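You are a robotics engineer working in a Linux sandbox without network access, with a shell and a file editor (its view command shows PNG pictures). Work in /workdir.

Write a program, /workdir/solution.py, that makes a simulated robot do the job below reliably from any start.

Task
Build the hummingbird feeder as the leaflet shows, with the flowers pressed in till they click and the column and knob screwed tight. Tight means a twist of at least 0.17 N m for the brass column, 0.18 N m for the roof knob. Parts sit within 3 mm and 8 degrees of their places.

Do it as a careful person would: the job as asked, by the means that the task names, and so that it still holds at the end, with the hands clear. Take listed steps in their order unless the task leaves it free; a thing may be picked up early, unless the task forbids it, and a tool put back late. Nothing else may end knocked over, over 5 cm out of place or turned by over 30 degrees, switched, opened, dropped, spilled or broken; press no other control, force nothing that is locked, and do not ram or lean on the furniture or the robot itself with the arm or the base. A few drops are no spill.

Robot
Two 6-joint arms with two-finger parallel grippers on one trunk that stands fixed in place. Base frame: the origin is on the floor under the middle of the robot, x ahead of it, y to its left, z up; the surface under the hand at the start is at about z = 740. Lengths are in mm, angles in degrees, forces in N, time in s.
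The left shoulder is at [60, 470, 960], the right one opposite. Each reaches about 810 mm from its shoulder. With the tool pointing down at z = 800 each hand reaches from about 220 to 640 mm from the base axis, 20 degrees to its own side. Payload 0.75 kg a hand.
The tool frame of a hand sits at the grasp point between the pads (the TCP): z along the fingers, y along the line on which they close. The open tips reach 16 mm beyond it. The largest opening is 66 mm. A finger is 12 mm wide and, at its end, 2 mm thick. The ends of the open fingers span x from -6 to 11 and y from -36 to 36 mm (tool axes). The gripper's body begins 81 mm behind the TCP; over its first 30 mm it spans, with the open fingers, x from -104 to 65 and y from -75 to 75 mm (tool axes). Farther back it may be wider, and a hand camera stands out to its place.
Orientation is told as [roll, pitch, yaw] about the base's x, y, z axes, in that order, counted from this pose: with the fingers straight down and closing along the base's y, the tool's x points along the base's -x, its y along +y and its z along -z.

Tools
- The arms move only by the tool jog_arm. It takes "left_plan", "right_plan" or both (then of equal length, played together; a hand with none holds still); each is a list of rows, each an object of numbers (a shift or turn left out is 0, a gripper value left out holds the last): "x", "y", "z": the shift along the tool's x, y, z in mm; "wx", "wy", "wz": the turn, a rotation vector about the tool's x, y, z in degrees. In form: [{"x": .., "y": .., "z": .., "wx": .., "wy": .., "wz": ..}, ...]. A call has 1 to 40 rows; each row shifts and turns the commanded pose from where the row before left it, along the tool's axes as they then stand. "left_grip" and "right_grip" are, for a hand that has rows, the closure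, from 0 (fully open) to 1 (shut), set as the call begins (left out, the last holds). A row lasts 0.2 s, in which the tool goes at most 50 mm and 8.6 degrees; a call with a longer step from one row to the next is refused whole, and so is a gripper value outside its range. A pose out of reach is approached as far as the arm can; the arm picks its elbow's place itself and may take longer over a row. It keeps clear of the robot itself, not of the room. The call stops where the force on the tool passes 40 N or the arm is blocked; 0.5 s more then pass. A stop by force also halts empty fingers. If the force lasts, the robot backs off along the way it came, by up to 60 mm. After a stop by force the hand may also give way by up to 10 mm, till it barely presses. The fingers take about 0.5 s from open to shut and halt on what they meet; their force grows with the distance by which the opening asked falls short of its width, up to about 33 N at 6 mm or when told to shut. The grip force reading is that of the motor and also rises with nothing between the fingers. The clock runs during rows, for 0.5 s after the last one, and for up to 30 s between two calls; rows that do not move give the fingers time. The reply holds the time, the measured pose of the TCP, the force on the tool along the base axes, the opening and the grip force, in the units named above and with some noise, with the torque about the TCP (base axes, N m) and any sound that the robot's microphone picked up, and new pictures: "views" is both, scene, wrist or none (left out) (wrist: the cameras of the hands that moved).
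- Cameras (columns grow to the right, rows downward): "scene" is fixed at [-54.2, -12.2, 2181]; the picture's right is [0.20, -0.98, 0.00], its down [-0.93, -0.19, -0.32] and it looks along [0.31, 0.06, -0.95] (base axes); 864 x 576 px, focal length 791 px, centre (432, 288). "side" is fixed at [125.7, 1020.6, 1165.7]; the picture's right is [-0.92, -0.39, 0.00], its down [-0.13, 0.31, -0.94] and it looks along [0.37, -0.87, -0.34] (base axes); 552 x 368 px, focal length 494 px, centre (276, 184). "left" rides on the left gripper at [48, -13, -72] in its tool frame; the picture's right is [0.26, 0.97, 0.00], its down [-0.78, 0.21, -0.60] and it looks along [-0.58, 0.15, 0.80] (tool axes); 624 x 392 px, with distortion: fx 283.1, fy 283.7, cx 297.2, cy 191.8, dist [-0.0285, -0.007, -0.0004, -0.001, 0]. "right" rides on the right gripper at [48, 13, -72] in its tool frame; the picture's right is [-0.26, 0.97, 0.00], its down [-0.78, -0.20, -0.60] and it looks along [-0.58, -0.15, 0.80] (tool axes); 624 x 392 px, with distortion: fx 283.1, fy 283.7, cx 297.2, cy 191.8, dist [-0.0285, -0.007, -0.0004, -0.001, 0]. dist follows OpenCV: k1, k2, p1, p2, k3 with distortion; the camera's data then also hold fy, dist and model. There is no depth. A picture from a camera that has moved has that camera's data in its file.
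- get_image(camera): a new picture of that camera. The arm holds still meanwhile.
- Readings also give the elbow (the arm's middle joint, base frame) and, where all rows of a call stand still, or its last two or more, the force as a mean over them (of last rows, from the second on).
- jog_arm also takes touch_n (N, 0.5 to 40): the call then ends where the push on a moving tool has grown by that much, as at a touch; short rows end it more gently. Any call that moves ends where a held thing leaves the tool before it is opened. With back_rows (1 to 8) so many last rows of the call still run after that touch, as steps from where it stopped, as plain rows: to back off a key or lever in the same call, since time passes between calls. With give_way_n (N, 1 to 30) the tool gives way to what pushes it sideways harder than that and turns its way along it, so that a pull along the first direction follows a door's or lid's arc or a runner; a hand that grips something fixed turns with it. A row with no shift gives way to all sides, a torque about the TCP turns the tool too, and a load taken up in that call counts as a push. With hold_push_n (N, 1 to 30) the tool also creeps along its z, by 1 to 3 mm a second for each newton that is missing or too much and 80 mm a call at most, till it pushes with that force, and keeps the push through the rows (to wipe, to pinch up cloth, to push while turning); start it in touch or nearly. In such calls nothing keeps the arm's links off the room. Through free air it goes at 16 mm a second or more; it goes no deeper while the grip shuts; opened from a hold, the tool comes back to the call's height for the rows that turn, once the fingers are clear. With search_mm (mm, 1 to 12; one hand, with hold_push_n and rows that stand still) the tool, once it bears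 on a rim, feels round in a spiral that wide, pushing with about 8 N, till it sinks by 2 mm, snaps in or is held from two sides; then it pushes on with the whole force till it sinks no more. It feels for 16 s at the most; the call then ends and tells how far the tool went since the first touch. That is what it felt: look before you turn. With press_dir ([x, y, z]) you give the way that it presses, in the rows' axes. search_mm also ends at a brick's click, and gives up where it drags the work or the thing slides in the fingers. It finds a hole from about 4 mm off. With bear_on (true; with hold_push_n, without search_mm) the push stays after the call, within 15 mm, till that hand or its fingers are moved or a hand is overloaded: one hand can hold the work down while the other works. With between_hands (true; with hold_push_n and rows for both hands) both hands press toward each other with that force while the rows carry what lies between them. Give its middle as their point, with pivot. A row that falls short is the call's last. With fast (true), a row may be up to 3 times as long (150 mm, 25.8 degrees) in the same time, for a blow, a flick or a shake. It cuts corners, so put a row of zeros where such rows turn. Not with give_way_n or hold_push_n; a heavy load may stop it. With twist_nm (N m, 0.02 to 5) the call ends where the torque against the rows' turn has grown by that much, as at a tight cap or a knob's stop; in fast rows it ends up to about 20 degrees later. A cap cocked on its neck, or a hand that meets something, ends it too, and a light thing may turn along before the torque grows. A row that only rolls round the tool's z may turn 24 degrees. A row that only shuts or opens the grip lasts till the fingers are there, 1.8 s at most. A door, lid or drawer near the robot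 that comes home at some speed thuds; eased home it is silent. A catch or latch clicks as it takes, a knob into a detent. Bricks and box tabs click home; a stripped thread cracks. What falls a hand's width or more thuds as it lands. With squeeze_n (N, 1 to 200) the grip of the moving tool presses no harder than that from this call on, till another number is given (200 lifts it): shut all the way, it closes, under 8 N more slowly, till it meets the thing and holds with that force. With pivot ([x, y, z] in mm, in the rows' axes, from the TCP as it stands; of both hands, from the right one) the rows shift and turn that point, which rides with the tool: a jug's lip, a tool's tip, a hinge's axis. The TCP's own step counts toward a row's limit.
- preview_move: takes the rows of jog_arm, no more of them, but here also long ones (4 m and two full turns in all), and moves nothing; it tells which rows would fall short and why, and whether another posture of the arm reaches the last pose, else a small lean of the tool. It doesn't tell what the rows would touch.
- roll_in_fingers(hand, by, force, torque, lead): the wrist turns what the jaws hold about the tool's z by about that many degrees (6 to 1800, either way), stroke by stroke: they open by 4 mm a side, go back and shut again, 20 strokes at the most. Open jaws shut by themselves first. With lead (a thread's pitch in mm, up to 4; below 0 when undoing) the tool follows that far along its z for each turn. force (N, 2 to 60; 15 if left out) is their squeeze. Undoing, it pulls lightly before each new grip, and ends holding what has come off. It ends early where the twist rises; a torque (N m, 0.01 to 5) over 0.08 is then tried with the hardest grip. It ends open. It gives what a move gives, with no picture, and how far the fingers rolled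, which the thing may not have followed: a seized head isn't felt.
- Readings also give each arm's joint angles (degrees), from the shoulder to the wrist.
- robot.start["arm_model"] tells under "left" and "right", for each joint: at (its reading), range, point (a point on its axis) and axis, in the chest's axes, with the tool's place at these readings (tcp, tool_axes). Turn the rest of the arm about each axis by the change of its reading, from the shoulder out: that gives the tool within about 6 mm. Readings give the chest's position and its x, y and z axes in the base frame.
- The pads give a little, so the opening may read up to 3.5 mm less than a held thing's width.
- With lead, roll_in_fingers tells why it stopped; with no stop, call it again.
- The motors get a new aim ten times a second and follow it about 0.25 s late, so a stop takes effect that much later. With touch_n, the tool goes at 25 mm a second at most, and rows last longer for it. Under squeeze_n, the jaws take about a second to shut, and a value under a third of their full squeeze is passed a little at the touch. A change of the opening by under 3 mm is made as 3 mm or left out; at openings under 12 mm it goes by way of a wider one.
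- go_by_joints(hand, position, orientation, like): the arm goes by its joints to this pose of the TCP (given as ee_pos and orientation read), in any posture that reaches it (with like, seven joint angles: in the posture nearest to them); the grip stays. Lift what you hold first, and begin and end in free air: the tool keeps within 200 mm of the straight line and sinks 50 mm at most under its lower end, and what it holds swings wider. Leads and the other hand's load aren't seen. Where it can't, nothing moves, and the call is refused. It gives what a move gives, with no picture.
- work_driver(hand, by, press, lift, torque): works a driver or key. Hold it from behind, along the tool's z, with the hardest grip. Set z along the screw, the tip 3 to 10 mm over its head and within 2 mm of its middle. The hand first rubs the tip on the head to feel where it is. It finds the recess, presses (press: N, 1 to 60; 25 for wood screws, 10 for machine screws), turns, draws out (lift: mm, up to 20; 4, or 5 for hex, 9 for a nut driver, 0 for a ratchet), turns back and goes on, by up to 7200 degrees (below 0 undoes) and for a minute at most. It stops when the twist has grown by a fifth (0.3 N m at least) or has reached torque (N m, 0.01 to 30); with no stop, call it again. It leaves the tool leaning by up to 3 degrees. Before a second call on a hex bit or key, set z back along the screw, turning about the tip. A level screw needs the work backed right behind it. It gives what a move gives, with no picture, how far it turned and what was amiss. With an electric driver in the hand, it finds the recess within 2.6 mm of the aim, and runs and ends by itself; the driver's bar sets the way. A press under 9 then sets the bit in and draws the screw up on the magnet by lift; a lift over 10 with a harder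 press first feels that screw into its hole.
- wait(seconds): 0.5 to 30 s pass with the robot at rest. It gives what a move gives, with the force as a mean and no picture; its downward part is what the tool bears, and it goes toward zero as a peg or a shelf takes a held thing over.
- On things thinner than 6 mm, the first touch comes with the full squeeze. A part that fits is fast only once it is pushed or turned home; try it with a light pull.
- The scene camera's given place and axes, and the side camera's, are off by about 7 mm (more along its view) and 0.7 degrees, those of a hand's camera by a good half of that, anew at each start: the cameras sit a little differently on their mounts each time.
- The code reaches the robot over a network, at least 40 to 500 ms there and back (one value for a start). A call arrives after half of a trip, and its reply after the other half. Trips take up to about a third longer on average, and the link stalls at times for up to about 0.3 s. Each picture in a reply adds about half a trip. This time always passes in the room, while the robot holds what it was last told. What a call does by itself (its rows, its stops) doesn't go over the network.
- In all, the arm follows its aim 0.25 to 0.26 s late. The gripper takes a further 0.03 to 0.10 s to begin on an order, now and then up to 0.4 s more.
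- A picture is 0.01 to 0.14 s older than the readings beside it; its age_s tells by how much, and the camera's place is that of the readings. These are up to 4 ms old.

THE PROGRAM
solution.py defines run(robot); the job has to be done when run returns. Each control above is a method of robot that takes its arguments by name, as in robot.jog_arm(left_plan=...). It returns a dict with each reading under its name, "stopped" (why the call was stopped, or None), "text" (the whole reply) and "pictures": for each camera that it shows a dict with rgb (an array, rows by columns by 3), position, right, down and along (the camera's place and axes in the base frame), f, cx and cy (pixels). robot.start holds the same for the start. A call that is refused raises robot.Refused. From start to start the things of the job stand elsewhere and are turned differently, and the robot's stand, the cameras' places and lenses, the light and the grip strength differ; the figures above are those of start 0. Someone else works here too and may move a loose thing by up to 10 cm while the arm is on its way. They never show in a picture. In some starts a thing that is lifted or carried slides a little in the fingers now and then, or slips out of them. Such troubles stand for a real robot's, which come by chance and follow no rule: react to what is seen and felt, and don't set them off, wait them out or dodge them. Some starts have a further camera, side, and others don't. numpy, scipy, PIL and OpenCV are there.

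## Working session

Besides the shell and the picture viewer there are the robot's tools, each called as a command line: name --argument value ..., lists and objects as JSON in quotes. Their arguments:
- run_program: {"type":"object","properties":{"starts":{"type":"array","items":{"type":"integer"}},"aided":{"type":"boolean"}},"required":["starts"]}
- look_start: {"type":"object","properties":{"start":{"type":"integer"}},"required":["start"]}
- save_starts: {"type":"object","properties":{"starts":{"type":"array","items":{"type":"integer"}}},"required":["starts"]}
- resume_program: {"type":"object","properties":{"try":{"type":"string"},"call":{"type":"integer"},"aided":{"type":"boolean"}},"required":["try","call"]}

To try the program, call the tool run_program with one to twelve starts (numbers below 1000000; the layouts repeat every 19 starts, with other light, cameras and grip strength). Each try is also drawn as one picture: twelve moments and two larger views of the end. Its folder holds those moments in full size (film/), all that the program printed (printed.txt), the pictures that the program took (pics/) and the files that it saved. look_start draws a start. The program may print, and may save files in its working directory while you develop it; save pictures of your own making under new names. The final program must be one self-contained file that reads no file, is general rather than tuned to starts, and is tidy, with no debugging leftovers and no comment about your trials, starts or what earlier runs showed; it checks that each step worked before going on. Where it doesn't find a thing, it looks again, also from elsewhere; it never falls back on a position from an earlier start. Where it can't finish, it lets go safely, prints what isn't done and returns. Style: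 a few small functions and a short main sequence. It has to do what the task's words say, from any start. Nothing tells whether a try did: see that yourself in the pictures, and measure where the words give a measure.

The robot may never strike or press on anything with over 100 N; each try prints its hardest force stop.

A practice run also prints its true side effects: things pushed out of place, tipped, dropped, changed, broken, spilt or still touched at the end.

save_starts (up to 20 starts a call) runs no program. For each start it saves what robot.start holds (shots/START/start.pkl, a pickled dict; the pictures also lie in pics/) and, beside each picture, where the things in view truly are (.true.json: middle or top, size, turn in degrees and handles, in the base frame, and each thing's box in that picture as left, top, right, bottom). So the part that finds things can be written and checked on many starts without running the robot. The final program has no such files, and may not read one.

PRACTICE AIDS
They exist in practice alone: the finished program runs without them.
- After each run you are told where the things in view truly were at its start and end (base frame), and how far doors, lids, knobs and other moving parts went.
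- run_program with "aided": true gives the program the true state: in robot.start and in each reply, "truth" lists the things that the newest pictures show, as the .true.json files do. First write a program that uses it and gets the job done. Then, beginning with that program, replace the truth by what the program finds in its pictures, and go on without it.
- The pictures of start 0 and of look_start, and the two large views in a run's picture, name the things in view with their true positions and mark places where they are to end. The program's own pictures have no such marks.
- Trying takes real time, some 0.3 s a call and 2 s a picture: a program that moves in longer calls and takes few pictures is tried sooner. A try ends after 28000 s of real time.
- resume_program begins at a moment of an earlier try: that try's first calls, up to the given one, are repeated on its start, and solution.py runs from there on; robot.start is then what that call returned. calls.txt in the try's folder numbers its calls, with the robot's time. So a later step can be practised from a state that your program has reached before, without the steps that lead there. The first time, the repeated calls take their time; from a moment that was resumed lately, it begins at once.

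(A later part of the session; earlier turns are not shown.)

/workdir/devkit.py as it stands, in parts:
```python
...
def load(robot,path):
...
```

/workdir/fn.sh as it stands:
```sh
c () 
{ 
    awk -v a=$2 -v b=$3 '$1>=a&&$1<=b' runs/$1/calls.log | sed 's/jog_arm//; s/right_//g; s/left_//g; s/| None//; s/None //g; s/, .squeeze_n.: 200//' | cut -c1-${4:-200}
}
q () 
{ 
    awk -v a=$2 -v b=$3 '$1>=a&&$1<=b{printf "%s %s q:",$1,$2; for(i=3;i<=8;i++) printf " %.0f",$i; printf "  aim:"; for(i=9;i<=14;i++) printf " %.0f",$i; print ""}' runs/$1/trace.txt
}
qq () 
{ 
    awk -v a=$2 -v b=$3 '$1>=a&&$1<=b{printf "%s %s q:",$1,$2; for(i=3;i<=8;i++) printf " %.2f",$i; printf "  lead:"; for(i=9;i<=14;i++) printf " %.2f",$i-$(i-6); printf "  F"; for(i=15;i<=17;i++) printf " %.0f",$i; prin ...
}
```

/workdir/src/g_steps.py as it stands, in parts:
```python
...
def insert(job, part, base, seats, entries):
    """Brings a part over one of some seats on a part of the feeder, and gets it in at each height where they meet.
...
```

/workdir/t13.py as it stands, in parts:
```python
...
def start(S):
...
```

run_program --starts '[75,76,77,78,79,80,81,82]' --aided true

```text
start 75: the program ran to its end; ended at 2022 s after 1166 calls; force stops 2, the hardest at 40 N; side effects: none; picture: runs/052_start75/film.png
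truly, at the start (base frame, mm): feeder foot middle [481.0, -4.0, 824.0], turned -94.0 degrees; ant moat middle [320.0, 222.0, 757.0], turned -49.0 degrees; bamboo spacer middle [336.0, 55.0, 757.0], turned 56.0 degrees; perch ring middle [469.0, 404.0, 750.0], turned -78.0 degrees; nectar basin middle [480.0, 200.0, 754.0], turned -64.0 degrees; feeder cover middle [503.0, -150.0, 750.0], turned -87.0 degrees; feeder roof middle [501.0, -338.0, 757.0], turned -89.0 degrees; feeder flower middle [320.0, -313.0, 753.0], turned -122.0 degrees; feeder flower middle [311.0, -387.0, 753.0], turned -71.0 degrees; feeder flower middle [291.0, -106.0, 753.0], turned -160.0 degrees; feeder flower middle [343.0, -51.0, 753.0], turned -35.0 degrees; brass column middle [276.0, -233.0, 751.0], turned -34.0 degrees; roof knob middle [284.0, -50.0, 755.0], turned -170.0 degrees; hummingbird feeder leaflet middle [679.0, 217.0, 873.0], turned -90.0 degrees
truly, at the end (base frame, mm): feeder foot middle [358.0, 99.0, 824.0], turned -139.0 degrees; ant moat middle [357.0, 99.0, 775.0], turned -50.0 degrees; bamboo spacer middle [359.0, 99.0, 809.0], turned 47.0 degrees; perch ring middle [357.0, 99.0, 836.0], turned -145.0 degrees; nectar basin middle [357.0, 98.0, 860.0], turned -142.0 degrees; feeder cover middle [358.0, 99.0, 884.0], turned -142.0 degrees; feeder roof middle [358.0, 99.0, 949.0], turned 30.0 degrees; feeder flower middle [332.0, 133.0, 880.0], turned -23.0 degrees; feeder flower middle [324.0, 73.0, 880.0], turned 12.0 degrees; feeder flower middle [392.0, 125.0, 880.0], turned -88.0 degrees; feeder flower middle [384.0, 65.0, 880.0], turned -83.0 degrees; brass column middle [358.0, 99.0, 936.0], turned 48.0 degrees; roof knob middle [358.0, 99.0, 981.0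], turned 113.0 degrees; shaft cap middle [385.0, -491.0, 758.0], turned -90.0 degrees; steel thumb nut middle [385.0, -561.0, 757.0], turned -90.0 degrees; little crank middle [450.0, -579.0, 781.0], turned -90.0 degrees
Trouble: dev drop
Trouble: the left hand was stopped: stopped in row 3 (left hand): the force on the tool passed its limit at 40
Trouble: the left hand was stopped: stopped in row 3 (left hand): the force on the tool passed its limit at 40
Trouble: dev drop
Trouble: the right hand was stopped: stopped in row 2 (right hand): the held thing left the tool; the commande
The feeder is built.

start 76: the program ran to its end; ended at 1789 s after 1055 calls; force stops 3, the hardest at 40 N; side effects: none; picture: runs/052_start76/film.png
truly, at the start (base frame, mm): feeder foot middle [535.0, 43.0, 824.0], turned -90.0 degrees; ant moat middle [390.0, 308.0, 757.0], turned -125.0 degrees; bamboo spacer middle [503.0, 305.0, 757.0], turned 70.0 degrees; perch ring middle [500.0, 472.0, 750.0], turned 92.0 degrees; nectar basin middle [546.0, 194.0, 754.0], turned -86.0 degrees; feeder cover middle [549.0, -109.0, 750.0], turned -86.0 degrees; feeder roof middle [538.0, -267.0, 757.0], turned -90.0 degrees; feeder flower middle [363.0, -202.0, 753.0], turned 90.0 degrees; feeder flower middle [428.0, 136.0, 753.0], turned 38.0 degrees; feeder flower middle [327.0, -88.0, 753.0], turned -63.0 degrees; feeder flower middle [404.0, 34.0, 753.0], turned -102.0 degrees; brass column middle [346.0, -154.0, 751.0], turned -180.0 degrees; roof knob middle [436.0, -325.0, 763.0], turned 165.0 degrees; shaft cap middle [435.0, -441.0, 758.0], turned -90.0 degrees
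truly, at the end (base frame, mm): feeder foot middle [377.0, 99.0, 824.0], turned 125.0 degrees; ant moat middle [377.0, 99.0, 775.0], turned -140.0 degrees; bamboo spacer middle [376.0, 98.0, 809.0], turned 66.0 degrees; perch ring middle [377.0, 99.0, 836.0], turned 33.0 degrees; nectar basin middle [377.0, 99.0, 860.0], turned -149.0 degrees; feeder cover middle [377.0, 99.0, 884.0], turned -59.0 degrees; feeder roof middle [377.0, 99.0, 949.0], turned 22.0 degrees; feeder flower middle [340.0, 77.0, 880.0], turned 3.0 degrees; feeder flower middle [399.0, 62.0, 880.0], turned -2.0 degrees; feeder flower middle [355.0, 136.0, 880.0], turned -141.0 degrees; feeder flower middle [414.0, 121.0, 880.0], turned -167.0 degrees; brass column middle [377.0, 99.0, 936.0], turned 58.0 degrees; roof knob middle [377.0, 99.0, 981.0], turned -99.0 degrees; shaft cap middle [435.0, -441.0, 758.0], turned -90.0 degrees; steel thumb nut middle [435.0, -511.0, 757.0], turned -90.0 degrees; little crank middle [500.0, -529.0, 781.0], turned -90.0 degrees
Trouble: dev drop
Trouble: the right hand was stopped: stopped in row 2 (right hand): the held thing left the tool; the commande
Trouble: the left hand was stopped: stopped in row 3 (left hand): the force on the tool passed its limit at 40
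Trouble: the left hand was stopped: stopped in row 3 (left hand): the force on the tool passed its limit at 40
Trouble: the left hand was stopped: stopped in row 2 (left hand): the force on the tool passed its limit at 40
Trouble: dev drop
The feeder is built.

start 77: the program ran to its end; ended at 2463 s after 898 calls; force stops 0; side effects: wfeeder column on the floor; picture: runs/052_start77/film.png
truly, at the start (base frame, mm): feeder foot middle [457.0, 11.0, 824.0], turned -98.0 degrees; ant moat middle [325.0, 238.0, 757.0], turned -18.0 degrees; bamboo spacer middle [305.0, -146.0, 757.0], turned 97.0 degrees; perch ring middle [478.0, 327.0, 750.0], turned -90.0 degrees; nectar basin middle [496.0, 157.0, 754.0], turned -90.0 degrees; feeder cover middle [483.0, -152.0, 750.0], turned -15.0 degrees; feeder roof middle [484.0, -337.0, 757.0], turned -90.0 degrees; feeder flower middle [331.0, 46.0, 753.0], turned -153.0 degrees; feeder flower middle [284.0, -349.0, 753.0], turned 155.0 degrees; feeder flower middle [301.0, -62.0, 753.0], turned -137.0 degrees; feeder flower middle [391.0, 131.0, 753.0], turned 153.0 degrees; brass column middle [297.0, -251.0, 751.0], turned -1.0 degrees; roof knob middle [354.0, -75.0, 755.0], turned -75.0 degrees; hummingbird feeder leaflet middle [679.0, 217.0, 873.0], turned -90.0 degrees
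truly, at the end (base frame, mm): feeder foot middle [357.0, 80.0, 824.0], turned -134.0 degrees; ant moat middle [357.0, 81.0, 775.0], turned -43.0 degrees; bamboo spacer middle [356.0, 81.0, 809.0], turned -172.0 degrees; perch ring middle [357.0, 80.0, 836.0], turned -137.0 degrees; nectar basin middle [357.0, 81.0, 860.0], turned -44.0 degrees; feeder cover middle [356.0, 80.0, 884.0], turned -45.0 degrees; feeder roof middle [484.0, -337.0, 757.0], turned -90.0 degrees; feeder flower middle [326.0, 50.0, 880.0], turned -102.0 degrees; feeder flower middle [387.0, 50.0, 880.0], turned 2.0 degrees; feeder flower middle [326.0, 111.0, 881.0], turned -152.0 degrees; feeder flower middle [387.0, 111.0, 880.0], turned 117.0 degrees; brass column middle [418.0, -552.0, 11.0], turned 134.0 degrees; roof knob middle [354.0, -75.0, 755.0], turned -75.0 degrees; shaft cap middle [385.0, -491.0, 758.0], turned -90.0 degrees; steel thumb nut middle [385.0, -561.0, 757.0], turned -90.0 degrees; little crank middle [450.0, -579.0, 781.0], turned -90.0 degrees
Trouble: the feeder is not where it was
Trouble: dev drop
Trouble: dev drop
Trouble: the column is nowhere to be seen
Trouble: the column is nowhere to be seen
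Trouble: the column is nowhere to be seen
Giving up, as the column is nowhere to be seen. Not done: column, screwing the column, roof, knob, screwing th

start 78: the program ran to its end; ended at 2218 s after 1251 calls; force stops 2, the hardest at 40 N; side effects: none; picture: runs/052_start78/film.png
truly, at the start (base frame, mm): feeder foot middle [519.0, 43.0, 824.0], turned -88.0 degrees; ant moat middle [359.0, 263.0, 757.0], turned -88.0 degrees; bamboo spacer middle [349.0, 101.0, 757.0], turned -77.0 degrees; perch ring middle [475.0, 461.0, 750.0], turned -135.0 degrees; nectar basin middle [544.0, 235.0, 754.0], turned -89.0 degrees; feeder cover middle [536.0, -114.0, 750.0], turned -93.0 degrees; feeder roof middle [542.0, -273.0, 757.0], turned -88.0 degrees; feeder flower middle [355.0, 171.0, 753.0], turned -95.0 degrees; feeder flower middle [339.0, -14.0, 753.0], turned -51.0 degrees; feeder flower middle [551.0, -380.0, 753.0], turned 5.0 degrees; feeder flower middle [343.0, -135.0, 753.0], turned -60.0 degrees; brass column middle [360.0, -217.0, 752.0], turned 17.0 degrees; roof knob middle [375.0, -368.0, 755.0], turned -140.0 degrees; shaft cap middle [435.0, -441.0, 758.0], turned -90.0 degrees; steel thumb nut middle [435.0, -511.0, 757.0], turned -90.0 degrees; little crank middle [500.0, -529.0, 781.0], turned -90.0 degrees
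truly, at the end (base frame, mm): feeder foot middle [417.0, 101.0, 824.0], turned -140.0 degrees; ant moat middle [416.0, 101.0, 775.0], turned -140.0 degrees; bamboo spacer middle [416.0, 101.0, 809.0], turned -74.0 degrees; perch ring middle [417.0, 101.0, 836.0], turned 128.0 degrees; nectar basin middle [417.0, 101.0, 860.0], turned -144.0 degrees; feeder cover middle [417.0, 101.0, 884.0], turned -146.0 degrees; feeder roof middle [417.0, 101.0, 949.0], turned 29.0 degrees; feeder flower middle [452.0, 125.0, 880.0], turned 108.0 degrees; feeder flower middle [440.0, 65.0, 880.0], turned -101.0 degrees; feeder flower middle [381.0, 77.0, 880.0], turned 124.0 degrees; feeder flower middle [393.0, 137.0, 880.0], turned -39.0 degrees; brass column middle [417.0, 101.0, 936.0], turned 93.0 degrees; roof knob middle [417.0, 101.0, 981.0], turned 13.0 degrees; shaft cap middle [435.0, -441.0, 758.0], turned -90.0 degrees; steel thumb nut middle [435.0, -511.0, 757.0], turned -90.0 degrees; little crank middle [500.0, -529.0, 781.0], turned -90.0 degrees
Trouble: the feeder is not where it was
Trouble: dev drop
Trouble: the left hand was stopped: stopped in row 3 (left hand): the force on the tool passed its limit at 40
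Trouble: the left hand was stopped: stopped in row 3 (left hand): the force on the tool passed its limit at 40
Trouble: dev drop
The feeder is built.

start 79: the program ran to its end; ended at 2164 s after 1072 calls; force stops 2, the hardest at 40 N; side effects: none; picture: runs/052_start79/film.png
truly, at the start (base frame, mm): feeder foot middle [425.0, 57.0, 824.0], turned -87.0 degrees; ant moat middle [381.0, 239.0, 757.0], turned -67.0 degrees; bamboo spacer middle [353.0, -84.0, 757.0], turned 77.0 degrees; perch ring middle [528.0, 377.0, 750.0], turned -90.0 degrees; nectar basin middle [522.0, 209.0, 754.0], turned -83.0 degrees; feeder cover middle [552.0, -99.0, 750.0], turned -88.0 degrees; feeder roof middle [546.0, -260.0, 757.0], turned -87.0 degrees; feeder flower middle [513.0, -367.0, 753.0], turned 158.0 degrees; feeder flower middle [334.0, -147.0, 753.0], turned -100.0 degrees; feeder flower middle [532.0, 35.0, 753.0], turned 90.0 degrees; feeder flower middle [382.0, -152.0, 749.0], turned -48.0 degrees; brass column middle [332.0, -276.0, 751.0], turned -179.0 degrees; roof knob middle [419.0, -258.0, 763.0], turned -79.0 degrees; shaft cap middle [435.0, -441.0, 758.0], turned -90.0 degrees; crab trap leaflet middle [731.0, -157.0, 873.0], turned 90.0 degrees; hummingbird feeder leaflet middle [729.0, 267.0, 873.0], turned -90.0 degrees
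truly, at the end (base frame, mm): feeder foot middle [372.0, 85.0, 824.0], turned -170.0 degrees; ant moat middle [372.0, 85.0, 775.0], turned 102.0 degrees; bamboo spacer middle [372.0, 85.0, 809.0], turned 0.0 degrees; perch ring middle [372.0, 84.0, 836.0], turned -174.0 degrees; nectar basin middle [372.0, 85.0, 860.0], turned -175.0 degrees; feeder cover middle [372.0, 85.0, 884.0], turned -86.0 degrees; feeder roof middle [372.0, 85.0, 949.0], turned -40.0 degrees; feeder flower middle [375.0, 42.0, 880.0], turned 112.0 degrees; feeder flower middle [368.0, 127.0, 880.0], turned -159.0 degrees; feeder flower middle [415.0, 88.0, 880.0], turned 29.0 degrees; feeder flower middle [329.0, 81.0, 880.0], turned 35.0 degrees; brass column middle [372.0, 85.0, 936.0], turned -120.0 degrees; roof knob middle [372.0, 85.0, 981.0], turned 12.0 degrees; shaft cap middle [435.0, -441.0, 758.0], turned -90.0 degrees; steel thumb nut middle [435.0, -511.0, 757.0], turned -90.0 degrees; little crank middle [500.0, -529.0, 781.0], turned -90.0 degrees
Trouble: the feeder is not where it was
Trouble: dev drop
Trouble: the left hand was stopped: stopped in row 3 (left hand): the force on the tool passed its limit at 40
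Trouble: the left hand was stopped: stopped in row 1 (left hand): the force on the tool passed its limit at 40
Trouble: dev drop
The feeder is built.

start 80: the program ran to its end; ended at 3006 s after 1071 calls; force stops 0; side effects: none; picture: runs/052_start80/film.png
truly, at the start (base frame, mm): feeder foot middle [537.0, 67.0, 824.0], turned -88.0 degrees; ant moat middle [361.0, 289.0, 757.0], turned 62.0 degrees; bamboo spacer middle [360.0, -4.0, 757.0], turned -100.0 degrees; perch ring middle [524.0, 436.0, 750.0], turned -10.0 degrees; nectar basin middle [529.0, 207.0, 754.0], turned -90.0 degrees; feeder cover middle [541.0, -89.0, 750.0], turned -99.0 degrees; feeder roof middle [543.0, -257.0, 757.0], turned -89.0 degrees; feeder flower middle [428.0, -327.0, 761.0], turned -151.0 degrees; feeder flower middle [339.0, -380.0, 753.0], turned 87.0 degrees; feeder flower middle [372.0, 136.0, 753.0], turned 28.0 degrees; feeder flower middle [338.0, -333.0, 753.0], turned 165.0 degrees; brass column middle [326.0, -164.0, 751.0], turned -168.0 degrees; roof knob middle [507.0, -360.0, 755.0], turned 12.0 degrees; shaft cap middle [435.0, -441.0, 758.0], turned -90.0 degrees; crab trap leaflet middle [731.0, -157.0, 873.0], turned 90.0 degrees
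truly, at the end (base frame, mm): feeder foot middle [368.0, 107.0, 824.0], turned 134.0 degrees; ant moat middle [368.0, 108.0, 775.0], turned 44.0 degrees; bamboo spacer middle [368.0, 106.0, 809.0], turned -153.0 degrees; perch ring middle [368.0, 107.0, 836.0], turned -45.0 degrees; nectar basin middle [368.0, 107.0, 860.0], turned -46.0 degrees; feeder cover middle [368.0, 107.0, 884.0], turned -134.0 degrees; feeder roof middle [543.0, -257.0, 757.0], turned -89.0 degrees; feeder flower middle [337.0, 137.0, 881.0], turned -73.0 degrees; feeder flower middle [399.0, 77.0, 880.0], turned -99.0 degrees; feeder flower middle [398.0, 138.0, 880.0], turned 101.0 degrees; feeder flower middle [344.0, 70.0, 887.0], turned -27.0 degrees; brass column middle [-31.0, -187.0, 57.0], turned 71.0 degrees; roof knob middle [507.0, -360.0, 755.0], turned 12.0 degrees; shaft cap middle [435.0, -441.0, 758.0], turned -90.0 degrees; steel thumb nut middle [435.0, -511.0, 757.0], turned -90.0 degrees; little crank middle [500.0, -529.0, 781.0], turned -90.0 degrees
Trouble: the column is nowhere to be seen
Trouble: the column is not where it was
Trouble: the column is not where it was
Trouble: the column is not where it was
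Trouble: the column is not where it was
Trouble: the column is not where it was
Trouble: the column is not where it was
Giving up, as this step keeps going wrong. Not done: column, screwing the column, roof, knob, screwing the kno

start 81: the program ran to its end; ended at 1796 s after 867 calls; force stops 0; side effects: none; picture: runs/052_start81/film.png
truly, at the start (base frame, mm): feeder foot middle [434.0, -41.0, 824.0], turned -100.0 degrees; ant moat middle [346.0, 162.0, 757.0], turned -179.0 degrees; bamboo spacer middle [334.0, 71.0, 757.0], turned 30.0 degrees; perch ring middle [473.0, 312.0, 750.0], turned -101.0 degrees; nectar basin middle [503.0, 118.0, 754.0], turned -90.0 degrees; feeder cover middle [495.0, -200.0, 750.0], turned -90.0 degrees; feeder roof middle [493.0, -388.0, 757.0], turned -96.0 degrees; feeder flower middle [324.0, -224.0, 753.0], turned 29.0 degrees; feeder flower middle [303.0, -132.0, 753.0], turned -54.0 degrees; feeder flower middle [307.0, -458.0, 753.0], turned 178.0 degrees; feeder flower middle [404.0, -200.0, 749.0], turned 104.0 degrees; brass column middle [290.0, -317.0, 751.0], turned 58.0 degrees; roof knob middle [304.0, -10.0, 755.0], turned -173.0 degrees; shaft cap middle [385.0, -541.0, 758.0], turned -90.0 degrees; hummingbird feeder leaflet middle [681.0, 170.0, 873.0], turned -91.0 degrees; crab trap leaflet middle [681.0, -257.0, 873.0], turned 90.0 degrees
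truly, at the end (base frame, mm): feeder foot middle [353.0, -74.0, 824.0], turned -129.0 degrees; ant moat middle [353.0, -74.0, 775.0], turned 141.0 degrees; bamboo spacer middle [352.0, -74.0, 809.0], turned 131.0 degrees; perch ring middle [352.0, -75.0, 836.0], turned -42.0 degrees; nectar basin middle [353.0, -75.0, 860.0], turned -133.0 degrees; feeder cover middle [353.0, -75.0, 884.0], turned -134.0 degrees; feeder roof middle [353.0, -75.0, 949.0], turned -82.0 degrees; feeder flower middle [382.0, -44.0, 880.0], turned 105.0 degrees; feeder flower middle [322.0, -45.0, 880.0], turned -18.0 degrees; feeder flower middle [323.0, -106.0, 880.0], turned 136.0 degrees; feeder flower middle [384.0, -104.0, 880.0], turned -101.0 degrees; brass column middle [353.0, -74.0, 936.0], turned -168.0 degrees; roof knob middle [353.0, -75.0, 981.0], turned -35.0 degrees; shaft cap middle [385.0, -541.0, 758.0], turned -90.0 degrees; steel thumb nut middle [385.0, -611.0, 757.0], turned -90.0 degrees; little crank middle [450.0, -629.0, 781.0], turned -90.0 degrees
Trouble: dev drop
Trouble: dev drop
The feeder is built.

start 82: the program ran to its end; ended at 2366 s after 1165 calls; force stops 2, the hardest at 44 N; side effects: none; picture: runs/052_start82/film.png
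truly, at the start (base frame, mm): feeder foot middle [489.0, 13.0, 824.0], turned -95.0 degrees; ant moat middle [361.0, 149.0, 757.0], turned -160.0 degrees; bamboo spacer middle [305.0, 254.0, 757.0], turned 72.0 degrees; perch ring middle [473.0, 332.0, 750.0], turned -91.0 degrees; nectar basin middle [504.0, 161.0, 754.0], turned -92.0 degrees; feeder cover middle [495.0, -150.0, 750.0], turned -90.0 degrees; feeder roof middle [498.0, -317.0, 757.0], turned -90.0 degrees; feeder flower middle [301.0, -444.0, 753.0], turned -31.0 degrees; feeder flower middle [379.0, 19.0, 753.0], turned 26.0 degrees; feeder flower middle [297.0, 0.0, 753.0], turned 113.0 degrees; feeder flower middle [294.0, -104.0, 753.0], turned 156.0 degrees; brass column middle [388.0, -88.0, 751.0], turned -5.0 degrees; roof knob middle [301.0, -225.0, 755.0], turned -31.0 degrees; crab trap leaflet middle [681.0, -207.0, 873.0], turned 90.0 degrees
truly, at the end (base frame, mm): feeder foot middle [353.0, 43.0, 824.0], turned 109.0 degrees; ant moat middle [353.0, 43.0, 775.0], turned 19.0 degrees; bamboo spacer middle [353.0, 43.0, 809.0], turned 68.0 degrees; perch ring middle [353.0, 43.0, 836.0], turned -158.0 degrees; nectar basin middle [353.0, 43.0, 860.0], turned -76.0 degrees; feeder cover middle [353.0, 43.0, 884.0], turned -76.0 degrees; feeder roof middle [353.0, 43.0, 949.0], turned -50.0 degrees; feeder flower middle [364.0, 1.0, 880.0], turned 168.0 degrees; feeder flower middle [311.0, 32.0, 880.0], turned 118.0 degrees; feeder flower middle [342.0, 85.0, 880.0], turned -49.0 degrees; feeder flower middle [395.0, 54.0, 880.0], turned 62.0 degrees; brass column middle [353.0, 43.0, 936.0], turned -19.0 degrees; roof knob middle [353.0, 43.0, 981.0], turned -162.0 degrees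; shaft cap middle [385.0, -491.0, 758.0], turned -90.0 degrees; steel thumb nut middle [385.0, -561.0, 757.0], turned -90.0 degrees; little crank middle [450.0, -579.0, 781.0], turned -90.0 degrees
Trouble: the flower is not in the fingers
Trouble: the left hand was stopped: stopped in row 3 (left hand): the force on the tool passed its limit at 40
Trouble: the right hand was stopped: stopped in row 6 (right hand): the force on the tool passed its limit at 
Trouble: dev drop
Trouble: something keeps the fingers from the column
Trouble: no room for the right hand
Trouble: dev drop
The feeder is built.
```

```bash
cd /workdir; grep -h "DROPPED\|FAKE" runs/052*/log.txt | cut -c1-100; grep -n "Trouble\|TROUBLE\|checkpoint\|DROPPED\|FAKE" runs/052_start80/log.txt | cut -c1-200; grep "heard" runs/052_start80/calls.log | cut -c1-200
```

```text
DROPPED perch ring 2 [479.53 404.69 868.09]
FAKE POP
DROPPED column 6 [ 312.77 -190.38  885.86]
DROPPED cover 5 [ 554.79 -115.6   947.21]
FAKE POP
DROPPED column 2 [ 348.7  -167.76  872.64]
DROPPED ant moat 1 [331.41 237.29 838.59]
DROPPED column 6 [ 286.09 -255.18  941.2 ]
DROPPED perch ring 1 [473.25 465.61 833.07]
FAKE POP
DROPPED column 1 [ 350.15 -216.89  826.42]
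DROPPED ant moat 5 [397.29 222.18 956.12]
FAKE POP
DROPPED column 6 [ 354.68 -263.83  884.8 ]
DROPPED ant moat 7 [356.28 296.95 977.59]
FAKE POP
DROPPED column 4 [ 352.83 -151.95  915.53]
DROPPED basin 6 [510.3  121.93 975.41]
DROPPED column 4 [ 294.54 -320.52  879.1 ]
DROPPED column 7 [ 347.66 -101.95  927.8 ]
DROPPED roof 3 [ 509.57 -312.97  901.28]
2:== checkpoint survey call 38 t 119
30:== checkpoint 1 call 100 t 247
34:DROPPED ant moat 7 [356.28 296.95 977.59]
35:Trouble: dev drop
36:TROUBLE at call 113 
50:== checkpoint 2 call 176 t 409
62:== checkpoint 3 call 225 t 494
73:== checkpoint 4 call 264 t 571
84:== checkpoint 5 call 304 t 647
95:== checkpoint 6 call 346 t 718
111:== checkpoint 7 call 385 t 802
125:== checkpoint 8 call 417 t 871
140:== checkpoint 9 call 452 t 952
155:== checkpoint 10 call 490 t 1036
156:FAKE POP
157:== checkpoint 11 call 490 t 1036
235:== checkpoint 12 call 600 t 1208
236:== checkpoint 13 call 600 t 1208
241:DROPPED column 4 [ 352.83 -151.95  915.53]
242:Trouble: dev drop
243:TROUBLE at call 614 
256:Trouble: the column is not where it was
257:TROUBLE at call 657 
270:Trouble: the column is not where it was
271:TROUBLE at call 700 
287:Trouble: the column is nowhere to be seen
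288:TROUBLE at call 816 
300:Trouble: the column is not where it was
301:TROUBLE at call 856 
312:Trouble: the column is not where it was
313:TROUBLE at call 898 
325:Trouble: the column is not where it was
326:TROUBLE at call 940 
339:Trouble: the column is not where it was
340:TROUBLE at call 982 
353:Trouble: the column is not where it was
354:TROUBLE at call 1024 
367:Trouble: the column is not where it was
368:TROUBLE at call 1066 
112 270.8 jog_arm {'left_plan': 1, 'squeeze_n': 200, 'left_grip': 0.4984848484848484} | [364.1, 293.9, 978.4] [-1.4, -46.3, -113.9] [0.4, 0.0, -3.7] [0.01, -0.07, 0.06] 33.1 0.1 | None heard: thud
381 795.9 jog_arm {'left_plan': 3} | [396.7, 134.4, 896.6] [-1.1, -3.3, -89.3] [6.2, -4.4, 21.4] [0.1, 0.17, -0.05] 26.4 30.4 | None heard: snap
413 864.6 jog_arm {'right_plan': 3} | [322.2, 135.4, 895.8] [-1.5, 45.2, -148.9] [3.9, 8.3, 16.9] [0.0, -0.13, -0.03] 26.3 29.6 | None heard: snap
448 945.8 jog_arm {'right_plan': 3} | [330.0, 76.4, 897.0] [-1.4, 34.6, -161.2] [2.0, 4.2, 17.1] [0.27, -0.23, 0.02] 26.3 30.7 | None heard: snap
486 1030.0 jog_arm {'right_plan': 3} | [399.3, 70.2, 895.1] [-1.4, 39.7, -88.7] [3.5, 2.9, 22.4] [0.13, 0.15, 0.07] 26.3 28.4 | None heard: snap
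567 1161.7 jog_arm {'left_plan': 3} | [338.3, 62.1, 925.6] [5.6, 2.2, -131.6] [1.1, -2.9, -1.2] [0.09, 0.04, 0.0] 25.4 27.4 | None heard: pop
613 1234.0 jog_arm {'right_plan': 1, 'squeeze_n': 200, 'right_grip': 0.5121212121212121} | [353.5, -149.3, 916.1] [0.1, -24.8, 9.0] [1.0, 0.3, -3.7] [0.14, -0.05, 0.03] 32.2 0.2 | None heard: thud, th
```

```bash
cd /workdir; . fn.sh; sed -n 158,235p runs/052_start80/log.txt | cut -c1-150 | grep -v "   press"; c 052_start80 545 580 170;  grep -n "Trouble\|TROUBLE\|checkpoint\|DROPPED\|FAKE" runs/052_start82/log.txt | cut -c1-200
```

```text
  plan flower left tilt -30 final [391. 142. 867.] cost 143 here 58
  seen [-3.2   0.37  0.63 -0.07  0.02 -8.92] 0.77 0.7
  touched 27.0 6.3
  gripped 26.3 [ 0.12  0.58 -0.3 ] 28.7
   eased [ 0.87  1.15 -4.81] [1.6, -6.6, 12.0]
  plan flower left tilt 5 final [330. 137. 867.] cost 101 here 46
  seen [ 0.77 -0.79  0.72 -0.15 -0.03 -1.21] 0.77 0.67
  touched 27.2 4.2
  gripped 26.4 [ 0.61  0.95 -3.1 ] 29.1
   eased [-0.27  0.92 -2.31] [0.6, -1.5, 4.7]
  plan flower left tilt -5 final [335.  76. 867.] cost 95 here 40
  seen [ 1.88 -2.56  0.63 -0.02  0.04 -2.32] 0.72 0.67
  touched 27.2 4.1
  gripped 26.4 [ 0.34  1.3  -2.71] 29.5
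   eased [  6.64 -12.    27.55] [1.1, -2.9, -1.2]
  plan flower left tilt -5 final [396.  81. 867.] cost 107 here 46
  rebase left [ 0.6  5.7 -0.1 -0.4  1.6  0.5]
  seen [1.02 0.14 0.53 0.02 0.01 2.77] 0.72 0.71
  touched 27.2 5.1
  gripped 26.4 [-0.43  1.95 -2.23] 29.9
   eased [ 0.55 -0.44 -2.59] [-4.4, 4.7, 6.4]
== checkpoint 12 call 600 t 1208
545 1129.9  {'plan': 20, 'grip': 0.0} | [331.9, 64.0, 966.7] [1.0, 3.4, -128.9] [-3.2, 4.4, -2.8] [-0.13, -0.02, 0.0] 66.0 0.1  
546 1129.9 get_image {'camera': 'left'}  | taken
547 1131.6  {'plan': 1, 'grip': 0.4545454545454546} | [331.1, 65.5, 946.4] [1.2, 3.4, -131.7] [1.2, -1.7, 1.1] [0.06, 0.08, 0.05] 36.0 0.1  
548 1133.2  {'plan': 4} | [332.0, 69.3, 927.7] [1.1, 3.4, -131.5] [0.3, -0.1, 1.8] [-0.01, 0.01, 0.02] 36.0 0.1  
549 1134.6  {'plan': 3} | [331.5, 70.1, 913.3] [1.2, 3.4, -131.6] [0.6, -0.7, 2.3] [0.1, 0.08, 0.0] 36.0 0.1  
550 1136.0  {'plan': 3} | [333.0, 70.4, 900.2] [0.8, 3.5, -131.5] [1.8, -1.0, 2.7] [0.14, 0.1, -0.02] 36.0 0.0  
551 1137.7  {'plan': 1, 'squeeze_n': 5, 'grip': 1.0} | [333.2, 71.6, 897.7] [0.7, 3.8, -131.6] [-0.6, 0.2, 1.7] [-0.05, 0.02, -0.02] 27.2 4.1  
552 1139.2  {'plan': 1, 'grip': 1.0} | [333.0, 71.7, 897.7] [0.6, 3.8, -131.5] [-2.1, 2.8, 1.3] [-0.11, -0.17, -0.1] 26.4 29.5  
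553 1140.7  {'plan': 3} | [333.1, 71.6, 897.6] [0.7, 3.8, -131.5] [-2.9, 2.2, 3.9] [-0.05, -0.14, 0.0] 26.4 29.6  
554 1142.1  {'plan': 3} | [332.8, 71.4, 897.0] [0.7, 3.6, -131.6] [-1.1, 0.1, 7.6] [0.13, -0.19, 0.0] 26.4 29.2  
555 1143.7  {'plan': 3} | [332.8, 71.4, 896.7] [0.7, 3.6, -131.6] [-0.2, -3.6, 10.9] [0.22, -0.09, -0.04] 26.4 29.3  
556 1145.1  {'plan': 3} | [332.5, 71.1, 896.4] [0.8, 3.6, -131.6] [0.8, -3.2, 15.5] [0.18, -0.14, 0.02] 26.4 29.7  
557 1146.8  {'plan': 3} | [332.5, 71.1, 896.2] [0.8, 3.6, -131.5] [-1.0, -1.7, 17.9] [0.07, -0.21, 0.01] 26.4 30.1  
558 1148.2  {'plan': 3} | [332.5, 71.1, 896.1] [0.8, 3.6, -131.6] [0.1, -1.7, 18.3] [0.0, -0.19, -0.04] 26.4 29.7  
559 1149.6  {'plan': 3} | [332.4, 71.2, 896.0] [0.7, 3.6, -131.5] [-2.0, 1.7, 19.9] [-0.1, -0.34, -0.1] 26.4 29.7  
560 1151.0  {'plan': 3} | [332.7, 71.0, 895.8] [0.7, 3.6, -131.5] [-1.7, -0.9, 22.6] [-0.1, -0.31, -0.11] 26.4 29.1  
561 1152.4  {'plan': 3} | [332.8, 70.9, 895.7] [0.7, 3.6, -131.5] [1.6, -5.9, 28.6] [0.18, -0.1, 0.03] 26.4 30.0  
562 1153.9  {'plan': 3} | [332.7, 71.0, 895.5] [0.7, 3.6, -131.7] [1.2, -3.8, 31.7] [0.14, -0.19, -0.02] 26.4 29.7  
563 1155.3  {'plan': 3} | [332.7, 71.0, 895.3] [0.7, 3.6, -131.7] [1.5, -4.9, 34.0] [0.21, -0.04, -0.03] 26.3 29.5  
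564 1156.7  {'plan': 3} | [332.3, 71.2, 894.9] [0.7, 3.5, -131.6] [2.3, -4.7, 33.9] [0.06, -0.13, -0.06] 26.4 29.5  
565 1158.2  {'plan': 3} | [332.3, 71.4, 894.1] [0.6, 3.5, -131.7] [-0.2, -1.3, 35.1] [-0.05, -0.27, -0.08] 26.3 29.4  
566 1159.6  {'plan': 3} | [332.1, 71.7, 892.5] [0.6, 3.5, -131.7] [4.1, -5.3, 38.0] [-0.04, -0.28, -0.01] 25.4 27.2  
567 1161.7  {'plan': 3} | [338.3, 62.1, 925.6] [5.6, 2.2, -131.6] [1.1, -2.9, -1.2] [0.09, 0.04, 0.0] 25.4 27.4  heard: pop
568 1162.8  {'plan': 1, 'grip': 0.4484848484848485} | [338.4, 62.0, 927.6] [5.9, 2.1, -131.6] [-2.0, 1.9, -3.2] [-0.13, -0.01, -0.02] 36.5 0.0  
569 1164.2  {'plan': 3} | [330.7, 63.2, 986.4] [8.0, 1.7, -131.9] [0.4, 0.1, -3.2] [-0.1, 0.0, -0.02] 36.5 0.0  
570 1165.4  {'plan': 1, 'grip': 0.0} | [330.7, 62.6, 988.7] [8.0, 1.7, -132.3] [-0.4, 0.1, -3.5] [-0.07, -0.1, 0.0] 65.5 0.1  
571 1168.9  {'plan': 11, 'grip': 0.0} | [400.3, 64.6, 971.2] [0.0, 2.9, -85.1] [2.3, -3.8, 1.8] [0.13, 0.01, 0.03] 65.5 0.1  
572 1168.9 get_image {'camera': 'left'}  | taken
573 1170.7  {'plan': 1, 'grip': 0.4545454545454546} | [400.2, 68.1, 941.1] [-0.4, 3.5, -81.8] [6.3, -9.4, 0.9] [0.1, 0.03, -0.02] 35.5 0.1  
574 1172.1  {'plan': 3} | [399.1, 69.4, 926.1] [-0.4, 3.4, -81.7] [7.6, -9.1, 0.8] [0.16, 0.04, -0.05] 35.5 0.0  
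575 1173.3  {'plan': 2} | [397.8, 71.1, 908.7] [-0.4, 3.4, -81.7] [6.8, -7.4, -0.2] [0.11, 0.07, -0.02] 35.5 0.1  
576 1174.3  {'plan': 1} | [397.6, 71.8, 913.0] [-0.5, 3.6, -81.7] [-0.4, -0.4, -3.0] [-0.09, -0.09, -0.01] 35.5 0.1  
577 1175.4  {'plan': 1} | [398.3, 70.7, 915.2] [-0.4, 3.3, -81.6] [-3.8, 3.8, -1.9] [0.08, 0.01, 0.01] 35.5 0.1  
578 1176.8  {'plan': 3} | [398.2, 70.8, 903.1] [-0.2, 2.9, -81.4] [1.5, -1.7, 1.8] [0.13, 0.1, 0.02] 35.5 0.2  
579 1177.8  {'plan': 1} | [398.8, 71.2, 902.3] [0.0, 3.1, -81.4] [-0.8, 1.5, 1.9] [-0.1, -0.04, -0.02] 35.5 0.1  
580 1178.9  {'plan': 1} | [399.1, 71.6, 901.5] [-0.2, 3.1, -81.3] [0.5, -0.3, 1.2] [0.04, 0.01, 0.03] 35.5 0.1  
2:== checkpoint survey call 38 t 111
14:Trouble: the flower is not in the fingers
15:TROUBLE at call 71 
45:== checkpoint 1 call 164 t 372
56:== checkpoint 2 call 209 t 454
68:== checkpoint 3 call 254 t 528
79:== checkpoint 4 call 301 t 602
90:== checkpoint 5 call 342 t 672
101:== checkpoint 6 call 388 t 743
120:== checkpoint 7 call 440 t 835
135:== checkpoint 8 call 475 t 906
155:Trouble: the left hand was stopped: stopped in row 3 (left hand): the force on the tool passed its limit at 40 N (the readings are from after the stop); the commanded pose is now the measured one
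156:TROUBLE at call 511 
170:== checkpoint 9 call 559 t 1106
186:== checkpoint 10 call 593 t 1171
187:== checkpoint 11 call 593 t 1171
201:Trouble: the right hand was stopped: stopped in row 6 (right hand): the force on the tool passed its limit at 44 N (the readings are from after the stop); the commanded pose is now the measured on
202:TROUBLE at call 616 
212:DROPPED column 7 [ 347.66 -101.95  927.8 ]
213:Trouble: dev drop
214:TROUBLE at call 662 
224:Trouble: something keeps the fingers from the column
225:TROUBLE at call 695 
231:Trouble: no room for the right hand
232:TROUBLE at call 724 
258:== checkpoint 12 call 829 t 1778
285:== checkpoint 13 call 919 t 1925
289:DROPPED roof 3 [ 509.57 -312.97  901.28]
290:Trouble: dev drop
291:TROUBLE at call 934 
307:== checkpoint 14 call 985 t 2082
319:== checkpoint 15 call 1024 t 2152
350:== checkpoint 16 call 1161 t 2352
```

```bash
cd /workdir; . fn.sh; qq 052_start80 552 572; echo; qq 046_start21 505 513; c 052_start82 500 513 330; python - <<'EOF'
import pickle,sys
sys.path.insert(0,'/workdir')
print(pickle.load(open('shots/0/start.pkl','rb'))['text'][:1500])
EOF
```

```text
552 1 q: -57.15 29.51 78.89 4.02 72.09 73.12  lead: 0.46 0.84 -0.22 -0.32 -0.21 0.39  F -2 3 1
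553 1 q: -57.16 29.48 78.97 4.05 71.95 73.10  lead: 0.47 1.22 -0.12 -0.39 -0.08 0.41  F -3 2 4
554 1 q: -57.12 29.47 79.08 3.85 71.77 73.28  lead: 0.43 1.57 -0.06 -0.23 0.09 0.23  F -1 0 8
555 1 q: -57.12 29.49 79.11 3.85 71.72 73.28  lead: 0.43 1.90 0.09 -0.26 0.13 0.23  F -0 -4 11
556 1 q: -57.18 29.47 79.22 3.88 71.55 73.20  lead: 0.49 2.28 0.16 -0.33 0.29 0.30  F 1 -3 16
557 1 q: -57.18 29.48 79.23 3.88 71.53 73.10  lead: 0.49 2.61 0.32 -0.37 0.31 0.41  F -1 -2 18
558 1 q: -57.18 29.49 79.25 3.88 71.50 73.20  lead: 0.49 2.96 0.49 -0.41 0.32 0.31  F 0 -2 18
559 1 q: -57.18 29.53 79.19 3.85 71.62 73.12  lead: 0.48 3.26 0.73 -0.41 0.20 0.39  F -2 2 20
560 1 q: -57.16 29.61 79.10 3.85 71.63 73.14  lead: 0.47 3.53 0.99 -0.45 0.18 0.37  F -2 -1 23
561 1 q: -57.16 29.64 79.06 3.85 71.63 73.14  lead: 0.46 3.85 1.20 -0.48 0.17 0.37  F 2 -6 29
562 1 q: -57.16 29.62 79.14 3.85 71.57 73.33  lead: 0.47 4.22 1.30 -0.52 0.23 0.18  F 1 -4 32
563 1 q: -57.16 29.63 79.16 3.86 71.53 73.33  lead: 0.47 4.55 1.46 -0.56 0.25 0.18  F 2 -5 34
564 1 q: -57.15 29.57 79.34 3.76 71.39 73.27  lead: 0.45 4.97 1.46 -0.50 0.38 0.24  F 2 -5 34
565 1 q: -57.12 29.65 79.36 3.73 71.38 73.39  lead: 0.43 5.23 1.61 -0.51 0.39 0.12  F -0 -1 35
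566 1 q: -57.12 29.69 79.62 3.74 71.08 73.37  lead: 0.43 5.55 1.53 -0.55 0.68 0.14  F 4 -5 38
567 1 q: -57.16 26.49 78.51 3.84 70.23 73.40  lead: 0.49 4.24 1.00 -0.44 0.63 0.36  F 1 -3 -1
568 1 q: -57.14 26.20 78.60 3.82 70.10 73.42  lead: 0.48 4.53 0.90 -0.42 0.76 0.34  F -2 2 -3
569 1 q: -57.92 21.46 74.90 3.93 76.44 73.42  lead: 0.57 4.84 -0.38 -0.63 1.85 0.72  F 0 0 -3
570 1 q: -57.94 21.50 74.40 3.87 76.87 73.84  lead: 0.58 4.80 0.12 -0.57 1.42 0.30  F -0 0 -4
571 1 q: -50.61 39.92 46.47 1.65 96.00 34.63  lead: 0.06 -0.06 1.39 -0.01 -0.87 -0.51  F 2 -4 2

505 1 q: -37.34 15.08 110.67 -44.50 33.74 79.66  lead: -0.29 3.93 1.54 3.91 0.81 -2.60  F 11 -8 23
506 1 q: -37.32 15.07 110.76 -44.59 33.74 79.70  lead: -0.31 4.28 1.65 4.13 0.84 -2.64  F 8 -6 27
507 1 q: -37.31 15.07 110.74 -44.62 33.81 79.81  lead: -0.33 4.61 1.87 4.29 0.80 -2.75  F 12 -8 29
508 1 q: -37.35 15.08 110.80 -44.65 33.68 79.74  lead: -0.28 4.94 2.02 4.45 0.96 -2.69  F 12 -9 32
509 1 q: -37.30 15.11 110.80 -44.72 33.79 79.86  lead: -0.34 5.25 2.23 4.66 0.88 -2.80  F 13 -11 36
510 1 q: -37.25 14.85 110.81 -44.79 33.86 79.84  lead: -0.38 1.12 -0.47 3.00 0.43 -2.77  F 6 -5 3
511 1 q: -37.18 14.86 110.73 -44.83 33.81 79.58  lead: -0.46 1.11 -0.39 3.04 0.48 -2.50  F 1 -1 -0
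512 1 q: -34.19 9.59 112.39 -39.70 40.27 75.73  lead: -0.15 -0.29 -0.04 2.02 -0.14 -1.63  F 5 -4 -2
513 1 q: -34.18 9.51 112.45 -39.54 40.30 75.61  lead: -0.15 -0.22 -0.11 1.86 -0.18 -1.51  F 4 -2 -1
500 965.0  {'plan': 3} | [318.7, 2.5, 886.3] [3.7, 52.9, 56.8] [2.0, -1.5, 6.7] [0.23, 0.08, -0.11] 26.4 31.6  
501 966.3  {'plan': 3} | [318.9, 2.5, 885.9] [4.3, 52.8, 57.6] [4.5, -2.5, 11.1] [0.48, 0.19, -0.22] 26.4 31.4  
502 967.5  {'plan': 3} | [318.9, 2.7, 885.6] [4.5, 52.8, 57.9] [-0.8, 0.4, 11.7] [0.42, 0.07, -0.03] 26.4 31.2  
503 968.8  {'plan': 3} | [319.0, 2.7, 885.3] [4.7, 52.8, 58.2] [2.1, -1.9, 15.4] [0.57, 0.27, -0.29] 26.1 31.3  
504 970.1  {'plan': 3} | [319.1, 2.6, 885.1] [5.1, 52.7, 58.7] [6.4, -5.1, 19.5] [0.78, 0.25, -0.42] 26.1 31.1  
505 971.3  {'plan': 3} | [318.7, 2.6, 885.0] [5.3, 52.7, 59.0] [3.5, -3.6, 21.8] [0.74, 0.22, -0.31] 26.1 31.4  
506 972.6  {'plan': 3} | [318.8, 2.6, 884.9] [5.6, 52.7, 59.3] [6.4, -5.5, 25.3] [0.87, 0.3, -0.5] 26.1 31.4  
507 973.9  {'plan': 3} | [318.8, 2.6, 884.7] [5.7, 52.7, 59.6] [5.0, -5.0, 28.4] [0.9, 0.26, -0.37] 26.1 31.2  
508 975.1  {'plan': 3} | [318.8, 2.7, 884.5] [5.9, 52.7, 59.9] [4.6, -3.8, 29.7] [0.9, 0.36, -0.54] 26.1 31.5  
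509 976.4  {'plan': 3} | [319.1, 2.9, 884.2] [6.2, 52.7, 60.2] [3.0, -3.6, 31.8] [0.88, 0.33, -0.37] 26.1 31.5  
510 977.7  {'plan': 3} | [319.1, 2.9, 884.1] [6.4, 52.7, 60.5] [7.8, -6.3, 34.7] [1.12, 0.49, -0.58] 26.1 31.3  
511 978.9  {'plan': 3} | [318.7, 2.6, 885.3] [6.4, 53.0, 60.5] [-2.1, 2.9, 1.8] [0.15, -0.07, -0.04] 26.4 31.4 | stopped in row 3 (left hand): the force on the tool passed its limit at 40 N (the readings are from after the stop); the commanded pose is now the measured one stopped in row 3 (left hand): the force on the tool passe
512 980.0  {'plan': 1, 'grip': 0.43333333333333335} | [319.1, 2.6, 885.7] [6.5, 53.0, 60.6] [-3.9, 3.4, 0.6] [0.02, -0.1, 0.12] 37.3 0.0  
513 981.2  {'plan': 3} | [342.1, 32.1, 902.9] [8.2, 52.6, 62.3] [-0.6, 0.8, -2.9] [-0.01, -0.09, 0.13] 37.3 0.0  
clock: 0.0
left_ee_pos: [332.9, 121.1, 1011.2]
left_orientation: [0.5, 0.4, -0.1]
left_wrist_force: [0.2, 0.5, 0.4]
left_moment: [-0.01, 0.0, -0.01]
left_width: 65.9
left_finger_force: 0.1
left_joint angles: [52.0, 17.3, 0.0, 76.2, 0.0, 87.3, 51.9]
left_elbow: [150.1, 354.9, 1229.0]
right_ee_pos: [332.1, -123.3, 1010.4]
right_orientation: [-0.5, 0.3, 0.0]
right_wrist_force: [-0.3, 0.4, 0.3]
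right_moment: [-0.01, -0.01, 0.01]
right_width: 65.9
right_finger_force: 0.0
right_joint angles: [51.9, 16.8, 0.0, 77.0, 0.0, 86.9, 51.8]
right_elbow: [149.0, -356.9, 1230.1]
chest position: [-0.1, 0.2, 960.2]
chest axes: [[1.0, 0.0, 0.0], [0.0, 1.0, 0.0], [0.0, 0.0, 1.0]]
```

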